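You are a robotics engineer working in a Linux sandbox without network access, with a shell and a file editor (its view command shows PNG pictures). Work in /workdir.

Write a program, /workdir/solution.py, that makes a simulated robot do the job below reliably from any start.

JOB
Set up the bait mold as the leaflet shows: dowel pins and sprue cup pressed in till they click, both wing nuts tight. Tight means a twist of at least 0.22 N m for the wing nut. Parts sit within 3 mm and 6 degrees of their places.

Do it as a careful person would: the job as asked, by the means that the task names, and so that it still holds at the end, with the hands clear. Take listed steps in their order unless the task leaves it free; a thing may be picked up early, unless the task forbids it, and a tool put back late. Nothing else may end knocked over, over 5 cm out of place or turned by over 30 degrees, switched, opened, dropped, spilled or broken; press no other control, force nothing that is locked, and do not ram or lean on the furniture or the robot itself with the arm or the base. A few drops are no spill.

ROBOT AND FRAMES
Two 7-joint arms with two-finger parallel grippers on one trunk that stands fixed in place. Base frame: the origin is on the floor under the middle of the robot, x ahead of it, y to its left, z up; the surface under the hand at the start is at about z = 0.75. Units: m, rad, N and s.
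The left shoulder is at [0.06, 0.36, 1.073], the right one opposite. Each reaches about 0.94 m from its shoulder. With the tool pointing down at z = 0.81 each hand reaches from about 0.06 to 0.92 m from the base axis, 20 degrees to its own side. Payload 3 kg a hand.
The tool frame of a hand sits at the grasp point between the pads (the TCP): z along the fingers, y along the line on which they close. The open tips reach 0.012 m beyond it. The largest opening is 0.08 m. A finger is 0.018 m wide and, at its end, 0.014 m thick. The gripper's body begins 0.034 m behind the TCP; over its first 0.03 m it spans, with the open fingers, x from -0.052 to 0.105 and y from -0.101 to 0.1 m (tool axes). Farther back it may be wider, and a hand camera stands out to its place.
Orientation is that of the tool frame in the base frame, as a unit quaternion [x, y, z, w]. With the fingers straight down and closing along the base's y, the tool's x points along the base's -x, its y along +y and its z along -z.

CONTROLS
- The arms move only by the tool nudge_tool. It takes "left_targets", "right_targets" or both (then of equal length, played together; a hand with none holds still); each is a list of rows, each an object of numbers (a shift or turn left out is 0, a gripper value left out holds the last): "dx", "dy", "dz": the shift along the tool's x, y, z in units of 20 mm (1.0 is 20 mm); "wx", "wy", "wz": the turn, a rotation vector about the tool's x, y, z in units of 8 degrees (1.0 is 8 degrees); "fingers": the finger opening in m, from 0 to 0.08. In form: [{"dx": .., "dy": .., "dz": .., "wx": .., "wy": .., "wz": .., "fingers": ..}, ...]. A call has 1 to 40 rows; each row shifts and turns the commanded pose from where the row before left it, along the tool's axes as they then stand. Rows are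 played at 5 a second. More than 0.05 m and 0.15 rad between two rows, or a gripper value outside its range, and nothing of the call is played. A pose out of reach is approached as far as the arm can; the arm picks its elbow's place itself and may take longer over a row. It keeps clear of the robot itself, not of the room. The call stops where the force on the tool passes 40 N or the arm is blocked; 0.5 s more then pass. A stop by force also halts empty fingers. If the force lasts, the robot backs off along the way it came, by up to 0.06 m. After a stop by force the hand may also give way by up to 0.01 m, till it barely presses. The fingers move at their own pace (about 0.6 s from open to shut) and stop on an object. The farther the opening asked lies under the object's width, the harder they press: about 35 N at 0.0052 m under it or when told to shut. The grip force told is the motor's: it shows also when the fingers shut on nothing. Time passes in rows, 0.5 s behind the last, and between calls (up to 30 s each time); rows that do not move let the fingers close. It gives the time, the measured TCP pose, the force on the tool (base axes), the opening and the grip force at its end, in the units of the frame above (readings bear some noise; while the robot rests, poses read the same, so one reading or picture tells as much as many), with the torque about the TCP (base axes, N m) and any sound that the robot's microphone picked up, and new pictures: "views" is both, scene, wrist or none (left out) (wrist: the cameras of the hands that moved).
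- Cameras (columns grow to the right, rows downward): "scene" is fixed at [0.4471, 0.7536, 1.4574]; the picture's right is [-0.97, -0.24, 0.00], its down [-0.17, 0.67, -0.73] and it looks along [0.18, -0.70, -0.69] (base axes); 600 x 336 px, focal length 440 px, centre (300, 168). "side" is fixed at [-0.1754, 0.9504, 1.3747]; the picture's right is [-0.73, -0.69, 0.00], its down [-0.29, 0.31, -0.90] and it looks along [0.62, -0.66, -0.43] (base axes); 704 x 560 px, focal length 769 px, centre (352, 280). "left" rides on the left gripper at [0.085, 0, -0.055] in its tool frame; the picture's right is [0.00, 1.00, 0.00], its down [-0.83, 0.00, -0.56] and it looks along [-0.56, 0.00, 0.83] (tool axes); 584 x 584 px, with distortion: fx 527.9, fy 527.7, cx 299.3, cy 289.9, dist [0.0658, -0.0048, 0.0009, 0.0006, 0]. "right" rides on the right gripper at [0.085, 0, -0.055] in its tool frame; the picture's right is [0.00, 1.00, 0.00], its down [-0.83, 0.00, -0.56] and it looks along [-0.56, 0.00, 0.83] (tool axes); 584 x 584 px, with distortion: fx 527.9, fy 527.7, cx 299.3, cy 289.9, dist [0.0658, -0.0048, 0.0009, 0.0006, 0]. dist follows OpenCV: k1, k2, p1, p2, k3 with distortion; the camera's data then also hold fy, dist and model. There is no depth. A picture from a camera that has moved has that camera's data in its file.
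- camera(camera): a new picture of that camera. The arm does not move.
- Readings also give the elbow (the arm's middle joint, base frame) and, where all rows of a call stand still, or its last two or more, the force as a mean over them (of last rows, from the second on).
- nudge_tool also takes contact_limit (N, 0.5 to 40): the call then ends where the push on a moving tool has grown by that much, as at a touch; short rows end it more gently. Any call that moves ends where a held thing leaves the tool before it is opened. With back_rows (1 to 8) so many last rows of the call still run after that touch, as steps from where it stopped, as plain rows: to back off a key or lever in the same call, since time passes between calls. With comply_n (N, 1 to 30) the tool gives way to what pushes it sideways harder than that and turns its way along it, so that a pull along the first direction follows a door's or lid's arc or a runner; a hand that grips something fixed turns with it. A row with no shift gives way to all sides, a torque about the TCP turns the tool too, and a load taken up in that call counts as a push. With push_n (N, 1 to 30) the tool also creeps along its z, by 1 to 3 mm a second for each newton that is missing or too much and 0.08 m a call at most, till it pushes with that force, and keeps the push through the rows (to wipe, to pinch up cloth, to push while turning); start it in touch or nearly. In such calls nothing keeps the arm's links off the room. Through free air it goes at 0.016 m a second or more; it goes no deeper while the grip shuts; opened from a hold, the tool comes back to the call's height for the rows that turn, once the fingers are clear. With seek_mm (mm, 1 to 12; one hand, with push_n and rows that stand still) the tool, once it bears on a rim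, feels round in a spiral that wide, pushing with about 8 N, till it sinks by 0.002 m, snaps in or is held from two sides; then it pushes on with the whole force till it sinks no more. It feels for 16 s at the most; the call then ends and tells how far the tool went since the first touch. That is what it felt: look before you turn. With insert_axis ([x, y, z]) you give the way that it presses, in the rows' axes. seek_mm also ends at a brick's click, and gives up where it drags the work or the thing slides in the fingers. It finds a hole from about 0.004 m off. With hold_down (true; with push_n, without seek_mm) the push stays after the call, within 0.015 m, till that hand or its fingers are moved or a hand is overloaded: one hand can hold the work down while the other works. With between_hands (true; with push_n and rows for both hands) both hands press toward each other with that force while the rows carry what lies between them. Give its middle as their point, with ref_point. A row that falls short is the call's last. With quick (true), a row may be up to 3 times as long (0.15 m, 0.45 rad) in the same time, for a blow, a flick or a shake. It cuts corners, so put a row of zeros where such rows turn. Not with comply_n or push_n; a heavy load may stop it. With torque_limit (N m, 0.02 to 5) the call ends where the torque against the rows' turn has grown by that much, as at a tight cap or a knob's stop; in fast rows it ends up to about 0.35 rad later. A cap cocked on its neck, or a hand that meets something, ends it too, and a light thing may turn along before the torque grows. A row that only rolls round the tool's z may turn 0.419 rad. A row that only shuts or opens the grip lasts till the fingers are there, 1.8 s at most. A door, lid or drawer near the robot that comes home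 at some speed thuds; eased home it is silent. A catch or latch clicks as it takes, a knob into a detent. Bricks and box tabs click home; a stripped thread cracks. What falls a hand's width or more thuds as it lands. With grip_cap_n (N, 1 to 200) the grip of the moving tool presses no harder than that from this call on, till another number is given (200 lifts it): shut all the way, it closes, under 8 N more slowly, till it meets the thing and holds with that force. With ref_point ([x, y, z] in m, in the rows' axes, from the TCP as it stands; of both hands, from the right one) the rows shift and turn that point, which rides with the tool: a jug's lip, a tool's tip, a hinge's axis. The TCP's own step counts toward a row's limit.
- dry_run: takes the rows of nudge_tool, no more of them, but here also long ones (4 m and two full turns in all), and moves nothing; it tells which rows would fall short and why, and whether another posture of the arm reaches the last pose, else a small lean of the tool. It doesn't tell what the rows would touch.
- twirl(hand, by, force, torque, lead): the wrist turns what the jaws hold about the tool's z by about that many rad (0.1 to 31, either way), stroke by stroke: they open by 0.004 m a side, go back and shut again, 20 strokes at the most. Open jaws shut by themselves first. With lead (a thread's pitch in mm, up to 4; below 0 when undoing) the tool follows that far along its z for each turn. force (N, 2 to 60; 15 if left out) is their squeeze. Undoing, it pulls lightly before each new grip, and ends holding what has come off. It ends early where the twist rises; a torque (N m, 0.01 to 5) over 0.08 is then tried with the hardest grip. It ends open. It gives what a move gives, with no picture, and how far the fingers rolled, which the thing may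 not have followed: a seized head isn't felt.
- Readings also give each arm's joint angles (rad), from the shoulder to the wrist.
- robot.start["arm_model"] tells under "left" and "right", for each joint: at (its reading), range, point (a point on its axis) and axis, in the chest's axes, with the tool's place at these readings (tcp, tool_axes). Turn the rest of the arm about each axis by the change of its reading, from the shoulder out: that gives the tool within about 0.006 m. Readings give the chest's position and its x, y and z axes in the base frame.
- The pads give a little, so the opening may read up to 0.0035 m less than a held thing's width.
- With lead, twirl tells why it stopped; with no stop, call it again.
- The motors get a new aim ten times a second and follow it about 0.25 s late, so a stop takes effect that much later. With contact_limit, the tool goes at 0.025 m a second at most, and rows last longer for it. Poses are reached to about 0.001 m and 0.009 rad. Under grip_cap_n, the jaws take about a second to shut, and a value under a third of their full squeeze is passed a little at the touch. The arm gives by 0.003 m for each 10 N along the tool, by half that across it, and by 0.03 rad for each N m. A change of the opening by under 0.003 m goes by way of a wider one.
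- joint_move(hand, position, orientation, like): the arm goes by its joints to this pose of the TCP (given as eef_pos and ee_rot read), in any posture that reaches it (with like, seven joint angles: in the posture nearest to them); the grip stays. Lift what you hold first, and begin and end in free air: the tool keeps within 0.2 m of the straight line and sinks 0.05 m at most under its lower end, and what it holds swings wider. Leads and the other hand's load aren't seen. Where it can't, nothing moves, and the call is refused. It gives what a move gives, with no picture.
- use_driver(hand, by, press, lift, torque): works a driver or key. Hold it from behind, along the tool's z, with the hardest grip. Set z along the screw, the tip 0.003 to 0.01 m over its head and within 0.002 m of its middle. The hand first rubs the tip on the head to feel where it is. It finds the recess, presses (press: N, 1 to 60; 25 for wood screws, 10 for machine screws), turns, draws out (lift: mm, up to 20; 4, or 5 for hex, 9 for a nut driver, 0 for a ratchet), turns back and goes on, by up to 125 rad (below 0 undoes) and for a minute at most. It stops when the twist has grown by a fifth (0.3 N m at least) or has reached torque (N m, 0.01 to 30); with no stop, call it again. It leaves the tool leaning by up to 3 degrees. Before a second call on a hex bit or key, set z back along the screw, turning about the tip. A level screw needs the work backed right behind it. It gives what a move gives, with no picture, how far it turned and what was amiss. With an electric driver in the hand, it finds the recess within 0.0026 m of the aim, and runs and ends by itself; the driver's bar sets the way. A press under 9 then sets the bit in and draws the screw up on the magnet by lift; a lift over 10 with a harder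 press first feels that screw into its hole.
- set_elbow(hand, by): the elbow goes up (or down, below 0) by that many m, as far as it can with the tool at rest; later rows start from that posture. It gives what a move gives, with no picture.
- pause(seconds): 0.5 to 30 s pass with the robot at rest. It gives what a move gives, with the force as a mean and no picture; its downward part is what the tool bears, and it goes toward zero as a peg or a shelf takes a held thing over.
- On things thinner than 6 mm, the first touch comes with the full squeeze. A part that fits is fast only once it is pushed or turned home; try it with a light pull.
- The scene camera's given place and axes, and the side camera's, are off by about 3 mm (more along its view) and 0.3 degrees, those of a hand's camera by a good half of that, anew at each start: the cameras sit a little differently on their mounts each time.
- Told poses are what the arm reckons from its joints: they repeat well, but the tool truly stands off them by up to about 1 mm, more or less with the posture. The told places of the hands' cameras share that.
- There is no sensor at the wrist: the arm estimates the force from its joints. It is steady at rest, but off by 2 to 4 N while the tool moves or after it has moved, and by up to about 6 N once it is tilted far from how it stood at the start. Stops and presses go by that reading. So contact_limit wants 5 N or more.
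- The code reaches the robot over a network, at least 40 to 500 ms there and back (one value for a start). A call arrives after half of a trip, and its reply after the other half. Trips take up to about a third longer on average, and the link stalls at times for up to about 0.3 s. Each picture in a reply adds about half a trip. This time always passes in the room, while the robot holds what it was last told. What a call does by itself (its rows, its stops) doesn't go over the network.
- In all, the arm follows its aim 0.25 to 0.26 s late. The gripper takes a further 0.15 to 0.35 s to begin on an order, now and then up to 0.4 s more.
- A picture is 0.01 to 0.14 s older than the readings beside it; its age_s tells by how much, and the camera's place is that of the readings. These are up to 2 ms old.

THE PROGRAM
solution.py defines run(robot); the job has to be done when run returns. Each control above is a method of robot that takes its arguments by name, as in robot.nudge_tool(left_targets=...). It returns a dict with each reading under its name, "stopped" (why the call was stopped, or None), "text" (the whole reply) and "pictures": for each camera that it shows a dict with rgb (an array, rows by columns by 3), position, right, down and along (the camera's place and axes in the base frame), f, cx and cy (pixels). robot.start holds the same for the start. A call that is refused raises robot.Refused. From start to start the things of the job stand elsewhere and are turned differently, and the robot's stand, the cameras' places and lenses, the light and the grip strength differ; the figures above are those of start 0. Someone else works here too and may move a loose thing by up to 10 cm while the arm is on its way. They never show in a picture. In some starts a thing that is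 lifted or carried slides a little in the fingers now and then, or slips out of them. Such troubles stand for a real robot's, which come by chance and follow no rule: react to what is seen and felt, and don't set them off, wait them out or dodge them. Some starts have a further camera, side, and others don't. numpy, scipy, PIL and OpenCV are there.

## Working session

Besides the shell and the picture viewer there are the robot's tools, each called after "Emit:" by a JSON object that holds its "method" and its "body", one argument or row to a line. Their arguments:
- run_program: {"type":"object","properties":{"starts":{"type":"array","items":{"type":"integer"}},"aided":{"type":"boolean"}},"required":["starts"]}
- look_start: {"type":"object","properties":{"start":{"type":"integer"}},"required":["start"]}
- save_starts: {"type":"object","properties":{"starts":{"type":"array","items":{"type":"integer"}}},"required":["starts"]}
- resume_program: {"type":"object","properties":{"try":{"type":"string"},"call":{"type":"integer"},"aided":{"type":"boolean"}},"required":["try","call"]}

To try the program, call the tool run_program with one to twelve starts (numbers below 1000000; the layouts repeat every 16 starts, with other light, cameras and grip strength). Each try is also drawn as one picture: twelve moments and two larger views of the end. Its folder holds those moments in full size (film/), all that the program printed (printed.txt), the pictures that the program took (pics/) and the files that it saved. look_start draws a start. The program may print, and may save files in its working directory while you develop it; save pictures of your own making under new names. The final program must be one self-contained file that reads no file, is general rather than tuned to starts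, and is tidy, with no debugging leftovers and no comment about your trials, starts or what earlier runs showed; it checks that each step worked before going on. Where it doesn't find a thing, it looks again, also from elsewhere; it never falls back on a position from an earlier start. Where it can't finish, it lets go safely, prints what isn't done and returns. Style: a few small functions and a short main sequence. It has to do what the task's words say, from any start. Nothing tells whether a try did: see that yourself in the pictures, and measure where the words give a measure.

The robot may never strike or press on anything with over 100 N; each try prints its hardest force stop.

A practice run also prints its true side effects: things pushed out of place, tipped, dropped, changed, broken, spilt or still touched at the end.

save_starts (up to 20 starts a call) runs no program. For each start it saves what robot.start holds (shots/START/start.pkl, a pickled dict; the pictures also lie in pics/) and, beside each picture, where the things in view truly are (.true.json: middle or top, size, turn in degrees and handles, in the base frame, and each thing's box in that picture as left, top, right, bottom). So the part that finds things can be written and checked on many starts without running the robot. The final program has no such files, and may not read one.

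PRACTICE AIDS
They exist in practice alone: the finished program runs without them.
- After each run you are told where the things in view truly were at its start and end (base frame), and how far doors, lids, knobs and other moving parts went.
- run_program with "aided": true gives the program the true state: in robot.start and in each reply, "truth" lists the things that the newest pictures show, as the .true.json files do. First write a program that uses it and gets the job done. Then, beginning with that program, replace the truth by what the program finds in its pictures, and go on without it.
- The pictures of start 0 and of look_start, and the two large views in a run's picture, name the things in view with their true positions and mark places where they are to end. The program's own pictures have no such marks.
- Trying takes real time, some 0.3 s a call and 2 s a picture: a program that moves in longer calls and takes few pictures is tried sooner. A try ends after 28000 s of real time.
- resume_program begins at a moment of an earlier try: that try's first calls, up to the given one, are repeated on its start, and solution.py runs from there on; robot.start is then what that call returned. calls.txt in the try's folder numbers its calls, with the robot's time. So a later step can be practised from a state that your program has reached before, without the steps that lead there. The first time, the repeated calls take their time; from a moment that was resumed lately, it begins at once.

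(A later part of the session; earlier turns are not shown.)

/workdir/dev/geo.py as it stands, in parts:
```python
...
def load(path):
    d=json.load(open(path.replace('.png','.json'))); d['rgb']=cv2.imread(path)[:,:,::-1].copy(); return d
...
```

View /workdir/v/a.png

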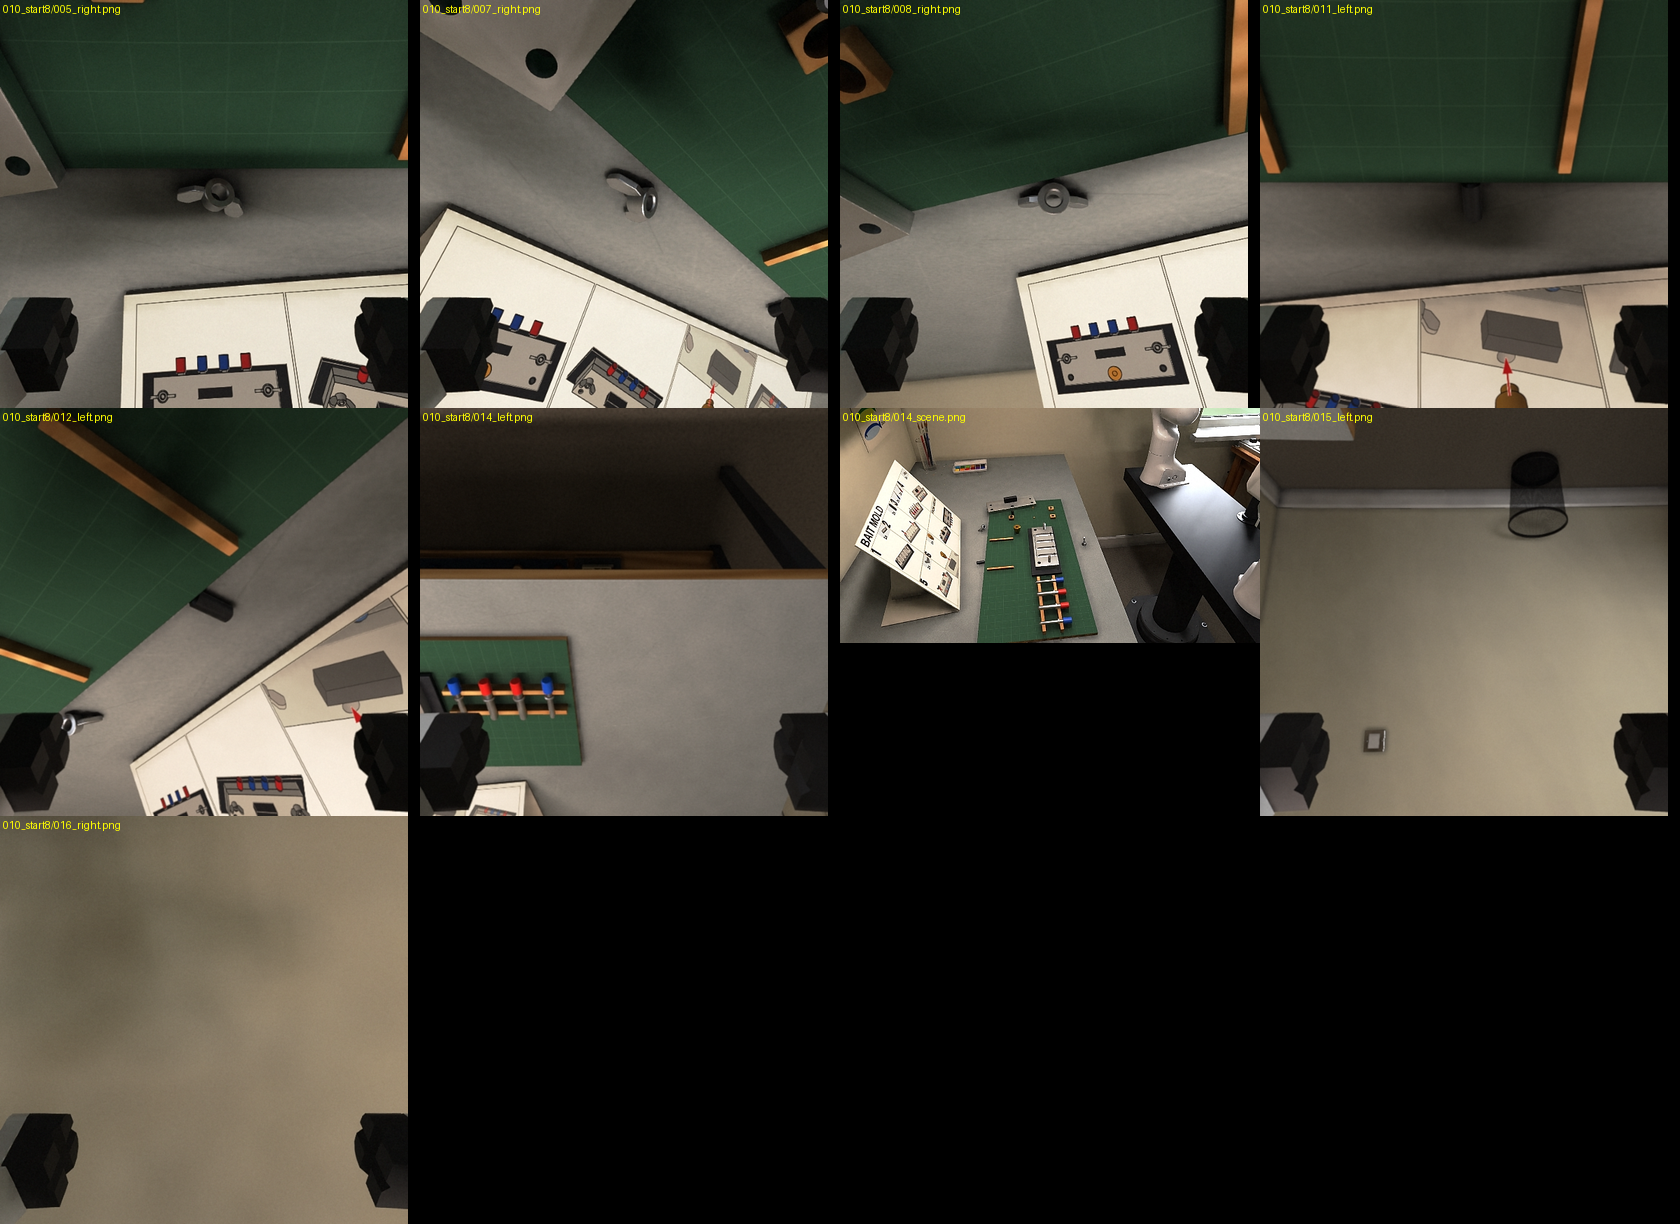

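```bash
cd /workdir && ls -la . dev runs && cat dev/base0.py dev/base1.py
```

```text
.:
total 56
drwxr-xr-x  8 agent agent 4096 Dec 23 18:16 .
drwxr-xr-x 22 root  root  4096 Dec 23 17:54 ..
drwxr-xr-x  2 agent agent 4096 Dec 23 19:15 dev
-rw-r--r--  1 agent agent   40 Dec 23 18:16 last.sh
-rw-r--r--  1 agent agent  615 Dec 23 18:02 mont.py
drwxr-xr-x  2 agent agent 4096 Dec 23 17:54 pics
drwxr-xr-x 11 agent agent 4096 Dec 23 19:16 runs
drwxr-xr-x 18 agent agent 4096 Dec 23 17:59 shots
-rw-r--r--  1 agent agent 5187 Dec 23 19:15 solution.py
drwxr-xr-x  3 agent agent 4096 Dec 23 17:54 start0
-rw-r--r--  1 agent agent  618 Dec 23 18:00 tab.py
drwxr-xr-x  2 agent agent 4096 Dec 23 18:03 v

dev:
total 60
drwxr-xr-x 2 agent agent 4096 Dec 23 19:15 .
drwxr-xr-x 8 agent agent 4096 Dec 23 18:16 ..
-rw-r--r-- 1 agent agent 2301 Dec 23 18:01 base0.py
-rw-r--r-- 1 agent agent 2175 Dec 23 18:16 base1.py
-rw-r--r-- 1 agent agent  248 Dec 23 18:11 cal9.npy
-rw-r--r-- 1 agent agent 1495 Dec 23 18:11 cal9.py
-rw-r--r-- 1 agent agent  780 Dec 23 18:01 e1.py
-rw-r--r-- 1 agent agent 1222 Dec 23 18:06 e2.py
-rw-r--r-- 1 agent agent 1815 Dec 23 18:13 e3.py
-rw-r--r-- 1 agent agent 1118 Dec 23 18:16 e4.py
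-rw-r--r-- 1 agent agent 1040 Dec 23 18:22 e5.py
-rw-r--r-- 1 agent agent  826 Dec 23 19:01 e6.py
-rw-r--r-- 1 agent agent  711 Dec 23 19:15 e7.py
-rw-r--r-- 1 agent agent 2997 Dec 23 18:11 geo.py
-rw-r--r-- 1 agent agent  990 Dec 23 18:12 m2.py

runs:
total 44
drwxr-xr-x 11 agent agent 4096 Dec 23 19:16 .
drwxr-xr-x  8 agent agent 4096 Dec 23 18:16 ..
drwxr-xr-x  3 agent agent 4096 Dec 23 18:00 002_start1
drwxr-xr-x  4 agent agent 4096 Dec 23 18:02 003_start0
drwxr-xr-x  4 agent agent 4096 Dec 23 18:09 004_start9
drwxr-xr-x  4 agent agent 4096 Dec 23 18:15 005_start9
drwxr-xr-x  4 agent agent 4096 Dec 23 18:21 006_start9
drwxr-xr-x  4 agent agent 4096 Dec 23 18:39 007_start9
drwxr-xr-x  4 agent agent 4096 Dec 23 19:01 008_start9
drwxr-xr-x  4 agent agent 4096 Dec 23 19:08 009_start9
drwxr-xr-x  4 agent agent 4096 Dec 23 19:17 010_start8
import numpy as np, cv2
from scipy.spatial.transform import Rotation as Rot
DOWN = np.diag([-1.0, 1.0, -1.0])
def rz(a): return Rot.from_euler('z', a, degrees=True).as_matrix()
def ry(a): return Rot.from_euler('y', a, degrees=True).as_matrix()
def rx(a): return Rot.from_euler('x', a, degrees=True).as_matrix()
def tool(yaw=0, pitch=0):
    """pitch>0: fingers point forward (away from the camera side)"""
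    return rz(yaw) @ ry(-pitch) @ DOWN
CAM = np.array([0.085, 0, -0.055]); ALONG = np.array([-0.562, 0, 0.827])
class Arm:
    def __init__(s, robot, name):
        s.robot, s.name = robot, name; s.r = robot.start
    @property
    def p(s): return np.array(s.r[s.name + '_eef_pos'])
    @property
    def R(s): return Rot.from_quat(s.r[s.name + '_ee_rot']).as_matrix()
    @property
    def F(s): return np.array(s.r[s.name + '_force'])
    @property
    def gap(s): return s.r[s.name + '_finger_gap']
    def rows(s, p, R, step=0.04, turn=0.14, p0=None, R0=None):
        p0 = s.p if p0 is None else p0; R0 = s.R if R0 is None else R0
        w = Rot.from_matrix(R0.T @ R).as_rotvec()
        n = int(max(1, np.ceil(np.linalg.norm(p - p0) / step), np.ceil(np.linalg.norm(w) / turn)))
        out = []
        for i in range(n):
            Ri = R0 @ Rot.from_rotvec(w * i / n).as_matrix()
            d = Ri.T @ (p - p0) / n / 0.02; a = w / n / np.radians(8)
            out.append(dict(zip(('dx','dy','dz','wx','wy','wz'), map(float, [*d, *a]))))
        return out
    def play(s, rows, **k):
        s.r = s.robot.nudge_tool(**{s.name + '_targets': rows}, **k); 
        if s.r['stopped']: print('STOPPED', s.r['stopped'])
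        return s.r
    def go(s, p, R=None, fingers=None, step=0.04, **k):
        R = s.R if R is None else R
        rows = s.rows(np.array(p, float), R, step)
        if fingers is not None: rows[0]['fingers'] = fingers
        while len(rows) > 40: s.play(rows[:40]); rows = rows[40:]
        s.play(rows, **k)
        print('go', np.round(p,4), 'err mm', np.round((s.p - p) * 1e3, 2), 'deg', np.round(np.degrees(Rot.from_matrix(s.R @ R.T).as_rotvec()), 2), 'F', s.F, 'gap', s.gap, 't', s.r['clock'])
        return s.r
    def look(s, target, dist, R, **k):
        p = np.array(target) - R @ ALONG * dist - R @ CAM
        return s.go(p, R, views='wrist', **k)
exec(open('dev/base0.py').read()) if False else None
def brief(r,h,tag=''):
    g=lambda k:r.get(h+'_'+k)
    extra=[l for l in r['text'].split('\n') if not l.startswith(('left','right','chest','clock','pictures'))]
    print(tag,'t',r['clock'],'p',g('eef_pos'),'F',g('force'),'T',g('torque'),'gap',g('finger_gap'),g('finger_force'),'q7',g('joint angles')[6],' | '.join(extra)[:400])
def truth(robot,name):
    r=robot.camera(camera='side')
    print('TRUTH',name,[(t['centre'],t['yaw'],t['tilt'],t['foot_top_z']) for t in r['truth'] if name in t['name']])
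class Arm2(Arm):
    def __init__(s,*a):
        super().__init__(*a); s.cp,s.cR=s.p,s.R
    def play(s,rows,**k):
        s.r=s.robot.nudge_tool(**{s.name+'_targets':rows},**k); return s.r
    def go(s,p,R=None,fingers=None,step=0.04,**k):
        p=np.array(p,float); R=s.cR if R is None else R
        rows=s.rows(p,R,step,p0=s.cp,R0=s.cR)
        if fingers is not None: rows[0]['fingers']=fingers
        while len(rows)>40: s.play(rows[:40]); rows=rows[40:]
        s.play(rows,**k); s.cp,s.cR=p,R
        if s.r['stopped']: print('STOP',s.r['stopped'][:100]); s.cp=s.p
        elif np.linalg.norm(s.p-p)>0.003: print('short',np.round(s.p-p,4)); s.cp=s.p
        return s.r
    def fine(s,p,R):
        s.go(p,R)
        for i in range(6):
            e=p-s.p; w=Rot.from_matrix(R@s.R.T).as_rotvec()
            if np.linalg.norm(e[:2])<4e-4 and np.linalg.norm(w)<0.005: break
            s.go(s.cp+e*.6,Rot.from_rotvec(w*.6).as_matrix()@s.cR)
        print('fine',i,np.round((s.p-p)*1e3,1),np.round(np.degrees(w),2))
    def b(s,tag=''): brief(s.r,s.name,tag)
    def up(s,h,**k):
        s.cp=s.p; t=s.p+[0,0,h]; s.go(t,**k)
        if np.linalg.norm(s.p-t)>0.003: s.go(t)
    def down(s,d,lim=6,step=0.002):
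        s.go(s.cp-[0,0,d],step=step,contact_limit=lim); s.b('down')
    def push(s,n,rows=8,**k):
        s.play([{}]*rows,push_n=n,**k); s.cp=s.p; s.b(f'push{n}')
    def grip(s,w,**k):
        s.play([{'fingers':w}],**k); s.b('grip')
    def pick(s,p,R,op):
        s.go([p[0],p[1],0.87],R,fingers=op); s.fine(p+[0,0,0.03],R); s.go(s.cp-[0,0,0.03],step=.01); s.grip(0); s.go([s.cp[0],s.cp[1],0.87])
```

```bash
cd /workdir && cat dev/geo.py && cat dev/cal9.py && cat mont.py && head -c 1500 runs/010_start8/printed.txt
```

```text
import numpy as np, cv2, json
from scipy.spatial.transform import Rotation as Rot
from scipy.spatial import ConvexHull
from scipy.ndimage import map_coordinates
def load(path):
    d=json.load(open(path.replace('.png','.json'))); d['rgb']=cv2.imread(path)[:,:,::-1].copy(); return d
class View:
    def __init__(s,d):
        s.rgb=d['rgb']; s.c0=np.array(d['position'],float)
        s.R0=Rot.from_matrix(np.array([d['right'],d['down'],d['along']]).T).as_matrix()
        s.K=np.array([d['f'],d.get('fy',d['f'])]); s.pp=np.array([d['cx'],d['cy']],float)
        s.dist=np.array(d.get('dist',np.zeros(5)),float); s.mount(np.zeros(6))
        g=cv2.GaussianBlur(np.sqrt(s.rgb.astype(np.float32)+4),(0,0),0.8)
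        s.gx=cv2.Sobel(g,-1,1,0)/8; s.gy=cv2.Sobel(g,-1,0,1)/8
    def mount(s,e):
        s.c=s.c0+s.R0@e[:3]; s.R=s.R0@Rot.from_rotvec(e[3:6]).as_matrix()
    def project(s,P):
        q=(P-s.c)@s.R; x,y=q[...,0]/q[...,2],q[...,1]/q[...,2]
        k1,k2,p1,p2,k3=s.dist; r=x*x+y*y; k=1+r*(k1+r*(k2+r*k3))
        return np.stack([x*k+2*p1*x*y+p2*(r+2*x*x),y*k+p1*(r+2*y*y)+2*p2*x*y],-1)*s.K+s.pp
    def ray(s,uv):
        K=np.array([[s.K[0],0,s.pp[0]],[0,s.K[1],s.pp[1]],[0,0,1]])
        xy=cv2.undistortPoints(np.array(uv,float).reshape(-1,1,2),K,s.dist).reshape(-1,2)
        return np.c_[xy,np.ones(len(xy))]@s.R.T
    def plane(s,o,a,b,ra,rb,res):
        A,B=np.meshgrid(np.arange(*ra,res),np.arange(*rb,res))
        uv=s.project(np.array(o)+A[...,None]*np.array(a)+B[...,None]*np.array(b)).astype(np.float32)
        return cv2.remap(s.rgb,uv[...,0],uv[...,1],cv2.INTER_CUBIC)
def search(v,P,T,r):
    uv=v.project(P); t=v.project(P+T*1e-4)-uv; t/=np.linalg.norm(t,axis=1)[:,None]; n=t[:,::-1]*[1,-1]
    k=np.arange(-r,r+.01,.25); q=(uv[:,None]+k[None,:,None]*n[:,None]).astype(np.float32)
    g=np.linalg.norm(cv2.remap(v.gx,q,None,cv2.INTER_CUBIC)*n[:,:1,None]+cv2.remap(v.gy,q,None,cv2.INTER_CUBIC)*n[:,1:,None],axis=2)
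    j=(g*np.exp(-.5*(k/r)**2)).argmax(1); 
    w=g[np.arange(len(j)),j]; ok=(j>0)&(j<len(k)-1)&(uv>8).all(1)&(uv<576).all(1)&(w>.15)
    jj=np.clip(j,2,len(k)-3); i=np.arange(len(j)); a,b,c=g[i,jj-2],g[i,jj],g[i,jj+2]; d=np.clip(.25*(a-c)/np.minimum(a-2*b+c,-1e-6),-.5,.5)
    return uv+(k[jj]+d)[:,None]*n,n,ok
def grid(im,ra,rb,res,step=0.005):
    im=im.copy()
    for i in np.arange(np.ceil(ra[0]/step),ra[1]/step):
        u=int(round((i*step-ra[0])/res)); o=im.copy(); cv2.line(o,(u,0),(u,im.shape[0]),(0,255,255),1); im=cv2.addWeighted(im,.7,o,.3,0)
        if i%2==0: cv2.putText(im,str(int(round(i*step*1000))),(u+2,12),0,.4,(255,255,0),1)
    for i in np.arange(np.ceil(rb[0]/step),rb[1]/step):
        u=int(round((i*step-rb[0])/res)); o=im.copy(); cv2.line(o,(0,u),(im.shape[1],u),(0,255,255),1); im=cv2.addWeighted(im,.7,o,.3,0)
        if i%2==0: cv2.putText(im,str(int(round(i*step*1000))),(2,u-2),0,.4,(255,255,0),1)
    return im
def save(p,im): cv2.imwrite(p,im[:,:,::-1])
def gam(im,g=0.6): return (255*(im/255.)**g).astype(np.uint8)
import sys; sys.path.insert(0,'dev')
from geo import *
from scipy.optimize import least_squares
R='runs/004_start9/pics/'
V=[View(load(R+f'{i:03d}_right.png')) for i in (2,4,5,7,8,10,11,12,15,17,18)]
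def model(x):
    cx,cy,cz,yaw,hw,hl,dx,dy,r=x; dy=.08
    P=[];T=[]
    for s in (-1,1):
        for t in np.linspace(-.95,.95,30): P.append([t*hw,s*hl,0]);T.append([1,0,0])
        for t in np.linspace(.66,.98,14): P.append([-hw,s*t*hl,0]);T.append([0,1,0])
        for t in np.linspace(.02,.98,30): P.append([hw,s*t*hl,0]);T.append([0,1,0])
        for a in np.linspace(0,2*np.pi,24,endpoint=False): P.append([dx+r*np.cos(a),s*dy+r*np.sin(a),0]);T.append([-np.sin(a),np.cos(a),0])
    Q=Rot.from_euler('z',yaw).as_matrix()
    return np.array(P)@Q.T+[cx,cy,cz],np.array(T)@Q.T
np.set_printoptions(suppress=True,linewidth=200)
x=np.r_[0.587,0,0.786,0,.035,.095,.023,.08,.005,np.zeros(6)]
for r in (16,12,8,4,3,3):
    for v in V: v.mount(x[9:])
    P,T=model(x[:9]); M=[search(v,P,T,r) for v in V]
    def res(x):
        P,T=model(x[:9]); out=[]
        for v,(q,n,ok) in zip(V,M):
            v.mount(x[9:]); out.append(((v.project(P)-q)*n).sum(1)[ok])
        return out
    s=least_squares(lambda x:np.concatenate(res(x)),x,loss='cauchy',f_scale=r/6,x_scale=1e-3); x=s.x
    print(r,np.round(x*1000,2),np.round([np.median(abs(a)) for a in res(x)],2))
np.save('dev/cal9.npy',x)
ra,rb=(-.12,.02),(-.05,.05); v=V[10]
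save('v/a.png',grid(v.plane(x[:3],[0,1,0],[1,0,0],ra,rb,1e-4),ra,rb,1e-4))
import sys,glob
from PIL import Image, ImageDraw
# usage: mont.py out cols scale files...
out,cols,scale=sys.argv[1],int(sys.argv[2]),float(sys.argv[3]); fs=sys.argv[4:]
ims=[Image.open(f).convert('RGB') for f in fs]
w=int(max(i.width for i in ims)*scale); h=int(max(i.height for i in ims)*scale)
W=Image.new('RGB',(w*cols,h*((len(ims)+cols-1)//cols)))
for k,(im,f) in enumerate(zip(ims,fs)):
    im=im.resize((int(im.width*scale),int(im.height*scale)),Image.LANCZOS)
    ImageDraw.Draw(im).text((3,3),f.replace('runs/','').replace('pics/',''),fill=(255,255,0))
    W.paste(im,((k%cols)*w,(k//cols)*h))
W.save(out)
{'stopped': None, 'text': 'every row is in reach', 'every row is in reach': '', 'truth': [{'name': 'thick core rod', 'centre': [0.638, 0.334, 0.777], 'size': [0.016, 0.08, 0.016], 'yaw': -90.0, 'tilt': 0, 'foot_top_z': [0.769, 0.786]}, {'name': 'thin core rod', 'centre': [0.638, 0.378, 0.776], 'size': [0.014, 0.08, 0.014], 'yaw': -90.0, 'tilt': 0, 'foot_top_z': [0.769, 0.783]}, {'name': 'thin core rod', 'centre': [0.638, 0.246, 0.776], 'size': [0.014, 0.08, 0.014], 'yaw': -90.0, 'tilt': 0, 'foot_top_z': [0.769, 0.783]}, {'name': 'thick core rod', 'centre': [0.638, 0.29, 0.777], 'size': [0.016, 0.08, 0.016], 'yaw': -90.0, 'tilt': 0, 'foot_top_z': [0.769, 0.786]}, {'name': 'mold top', 'centre': [0.743, -0.182, 0.778], 'size': [0.19, 0.07, 0.036], 'yaw': 11.0, 'tilt': 0, 'foot_top_z': [0.76, 0.796]}, {'name': 'dowel pin', 'centre': [0.842, 0.125, 0.755], 'size': [0.01, 0.01, 0.025], 'yaw': 94.0, 'tilt': 90, 'foot_top_z': [0.748, 0.761]}, {'name': 'dowel pin', 'centre': [0.738, -0.109, 0.772], 'size': [0.01, 0.01, 0.025], 'yaw': -34.0, 'tilt': 0, 'foot_top_z': [0.76, 0.785]}, {'name': 'wing nut', 'centre':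 [0.5, 0.075, 0.761], 'size': [0.039, 0.017, 0.021], 'yaw': 81.0, 'tilt': 0, 'foot_top_z': [0.75, 0.771]}, {'name': 'wing nut', 'centre': [0.85, -0.056, 0.756], 'size': [0.039, 0.017, 0.021], 'yaw': -111.0, 'tilt': 116, 'foot_top_z': [0.744, 0.769]}, {'name': 'sprue cup', 'centre': [0.723, -0.003, 0.774], 'size': [0.023, 0.023, 0.028], 'yaw': -29.0, 'tilt': 0, 'foot_top_z': [0.7
```

```bash
cd /workdir && python3 - <<'E'
import json,glob
for s in range(16):
    fs=sorted(glob.glob(f'shots/{s}/pics/*.true.json'))
    seen={}
    for f in fs:
        d=json.load(open(f))
        L=d if isinstance(d,list) else d.get('things',d)
        for t in L: seen[(t['name'],tuple(t.get('centre',t.get('top',[]))))]=t
    m=[t for t in seen.values() if t['name']=='bait mold'][0]
    print(s,'mold',m['centre'],m['yaw'],[f.split('_')[-1][:-10] for f in fs], '|', '; '.join(f"{t['name'].split()[-1]} {t['centre'][0]:.3f},{t['centre'][1]:.3f},{t['centre'][2]:.3f} y{t['yaw']:.0f} t{t['tilt']}" for t in seen.values() if t['name'] in('mold top','dowel pin','wing nut','sprue cup')))
E
ls shots/0 shots/0/pics; python3 mont.py v/a.png 2 1 start0/pics/000_scene.png start0/pics/000_side.png start0/pics/000_left.png start0/pics/000_right.png
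```

```text
0 mold [0.591, 0.1, 0.786] -90.0 ['left', 'right', 'scene', 'side'] | top 0.717,0.185,0.784 y-93 t6; pin 0.452,0.081,0.762 y-112 t0; pin 0.500,0.166,0.772 y58 t0; nut 0.642,-0.192,0.771 y90 t0; nut 0.476,-0.104,0.761 y122 t0; cup 0.749,-0.108,0.774 y132 t0
1 mold [0.691, -0.1, 0.786] -90.0 ['left', 'right', 'scene', 'side'] | top 0.828,-0.100,0.786 y-90 t0; pin 0.613,-0.291,0.772 y-112 t0; pin 0.789,-0.376,0.772 y75 t0; nut 0.566,-0.052,0.757 y108 t98; nut 0.569,-0.153,0.761 y87 t0; cup 0.579,-0.083,0.764 y-143 t0
2 mold [0.641, 0.05, 0.786] -90.0 ['left', 'right', 'scene', 'side'] | top 0.778,0.050,0.786 y-90 t0; pin 0.822,-0.168,0.772 y-101 t0; pin 0.759,-0.243,0.772 y115 t0; nut 0.547,0.109,0.771 y35 t0; nut 0.678,-0.270,0.761 y27 t0; cup 0.566,0.064,0.774 y106 t0
3 mold [0.641, 0.0, 0.786] -90.0 ['left', 'right', 'scene', 'side'] | top 0.731,-0.324,0.777 y-135 t5; pin 0.517,-0.182,0.762 y162 t0; pin 0.776,-0.133,0.772 y40 t0; nut 0.558,-0.299,0.771 y5 t0; nut 0.846,-0.145,0.761 y-86 t0; cup 0.529,-0.071,0.764 y-105 t0
4 mold [0.691, -0.1, 0.786] -90.0 ['left', 'right', 'scene', 'side'] | top 0.849,-0.053,0.784 y-91 t4; pin 0.716,-0.423,0.762 y-122 t0; pin 0.572,-0.065,0.762 y156 t0; nut 0.559,-0.379,0.757 y93 t98; nut 0.819,-0.269,0.771 y137 t0; cup 0.788,-0.365,0.774 y98 t0
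5 mold [0.541, 0.1, 0.786] -90.0 ['left', 'right', 'scene', 'side'] | top 0.687,0.123,0.786 y-84 t0; pin 0.609,0.242,0.772 y-118 t0; pin 0.424,0.092,0.762 y-24 t0; nut 0.457,-0.004,0.771 y123 t0; nut 0.540,-0.236,0.757 y-179 t98; cup 0.587,-0.131,0.774 y143 t0
6 mold [0.591, 0.1, 0.786] -90.0 ['left', 'right', 'scene', 'side'] | top 0.728,0.100,0.786 y-90 t0; pin 0.801,-0.062,0.762 y-124 t0; pin 0.483,0.169,0.762 y100 t0; nut 0.639,-0.114,0.771 y-95 t0; nut 0.445,-0.052,0.761 y-43 t0; cup 0.455,0.098,0.764 y-177 t0
7 mold [0.691, -0.05, 0.786] -90.0 ['left', 'right', 'scene', 'side'] | top 0.828,-0.050,0.786 y-90 t0; pin 0.595,-0.003,0.772 y126 t0; pin 0.689,-0.347,0.772 y157 t0; nut 0.771,-0.273,0.771 y-147 t0; nut 0.829,-0.286,0.771 y42 t0; cup 0.864,-0.233,0.774 y4 t0
8 mold [0.641, 0.1, 0.786] -90.0 ['left', 'right', 'scene', 'side'] | top 0.743,-0.182,0.778 y11 t0; pin 0.842,0.125,0.755 y94 t90; pin 0.738,-0.109,0.772 y-34 t0; nut 0.500,0.075,0.761 y81 t0; nut 0.850,-0.056,0.756 y-111 t116; cup 0.723,-0.003,0.774 y-29 t0
9 mold [0.591, 0.0, 0.786] -90.0 ['left', 'right', 'scene', 'side'] | top 0.728,0.000,0.786 y-90 t0; pin 0.457,0.015,0.762 y-63 t0; pin 0.589,-0.325,0.762 y112 t0; nut 0.581,-0.160,0.771 y61 t0; nut 0.685,-0.300,0.771 y-113 t0; cup 0.661,-0.146,0.774 y144 t0
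10 mold [0.691, 0.0, 0.786] -90.0 ['left', 'right', 'scene', 'side'] | top 0.800,0.110,0.784 y82 t3; pin 0.786,-0.281,0.772 y111 t0; pin 0.684,-0.231,0.772 y-113 t0; nut 0.542,-0.230,0.761 y127 t0; nut 0.542,0.020,0.761 y-20 t0; cup 0.689,-0.285,0.774 y-139 t0
11 mold [0.691, 0.05, 0.786] -90.0 ['left', 'right', 'scene', 'side'] | top 0.838,0.208,0.782 y80 t2; pin 0.887,-0.039,0.762 y-137 t0; pin 0.565,-0.111,0.762 y125 t0; nut 0.711,-0.281,0.761 y8 t0; nut 0.594,0.027,0.771 y154 t0; cup 0.542,-0.057,0.764 y57 t0
12 mold [0.641, 0.05, 0.786] -90.0 ['left', 'right', 'scene', 'side'] | top 0.804,0.137,0.781 y-90 t2; pin 0.786,-0.110,0.772 y120 t0; pin 0.514,0.118,0.762 y-51 t0; nut 0.817,-0.167,0.771 y42 t0; nut 0.525,0.005,0.763 y-166 t20; cup 0.517,-0.101,0.764 y167 t0
13 mold [0.541, 0.05, 0.786] -90.0 ['left', 'right', 'scene', 'side'] | top 0.657,0.110,0.786 y77 t4; pin 0.500,-0.084,0.772 y135 t0; pin 0.496,-0.247,0.772 y88 t0; nut 0.424,-0.181,0.761 y-71 t0; nut 0.407,0.020,0.761 y-90 t0; cup 0.444,0.137,0.774 y-109 t0
14 mold [0.591, -0.1, 0.786] -90.0 ['left', 'right', 'scene', 'side'] | top 0.728,-0.100,0.786 y-90 t0; pin 0.450,-0.212,0.762 y-47 t0; pin 0.708,-0.243,0.772 y-98 t0; nut 0.500,-0.209,0.771 y-89 t0; nut 0.657,-0.434,0.761 y-9 t0; cup 0.446,-0.071,0.764 y-178 t0
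15 mold [0.641, 0.0, 0.786] -90.0 ['left', 'right', 'scene', 'side'] | top 0.795,0.109,0.784 y84 t3; pin 0.825,-0.182,0.772 y-117 t0; pin 0.714,-0.248,0.772 y-121 t0; nut 0.747,-0.132,0.771 y100 t0; nut 0.544,-0.163,0.771 y-19 t0; cup 0.598,-0.285,0.774 y-79 t0
shots/0:
pics
start.pkl

shots/0/pics:
000_left.json
000_left.png
000_left.true.json
000_right.json
000_right.png
000_right.true.json
000_scene.json
000_scene.png
000_scene.true.json
000_side.json
000_side.png
000_side.true.json
```

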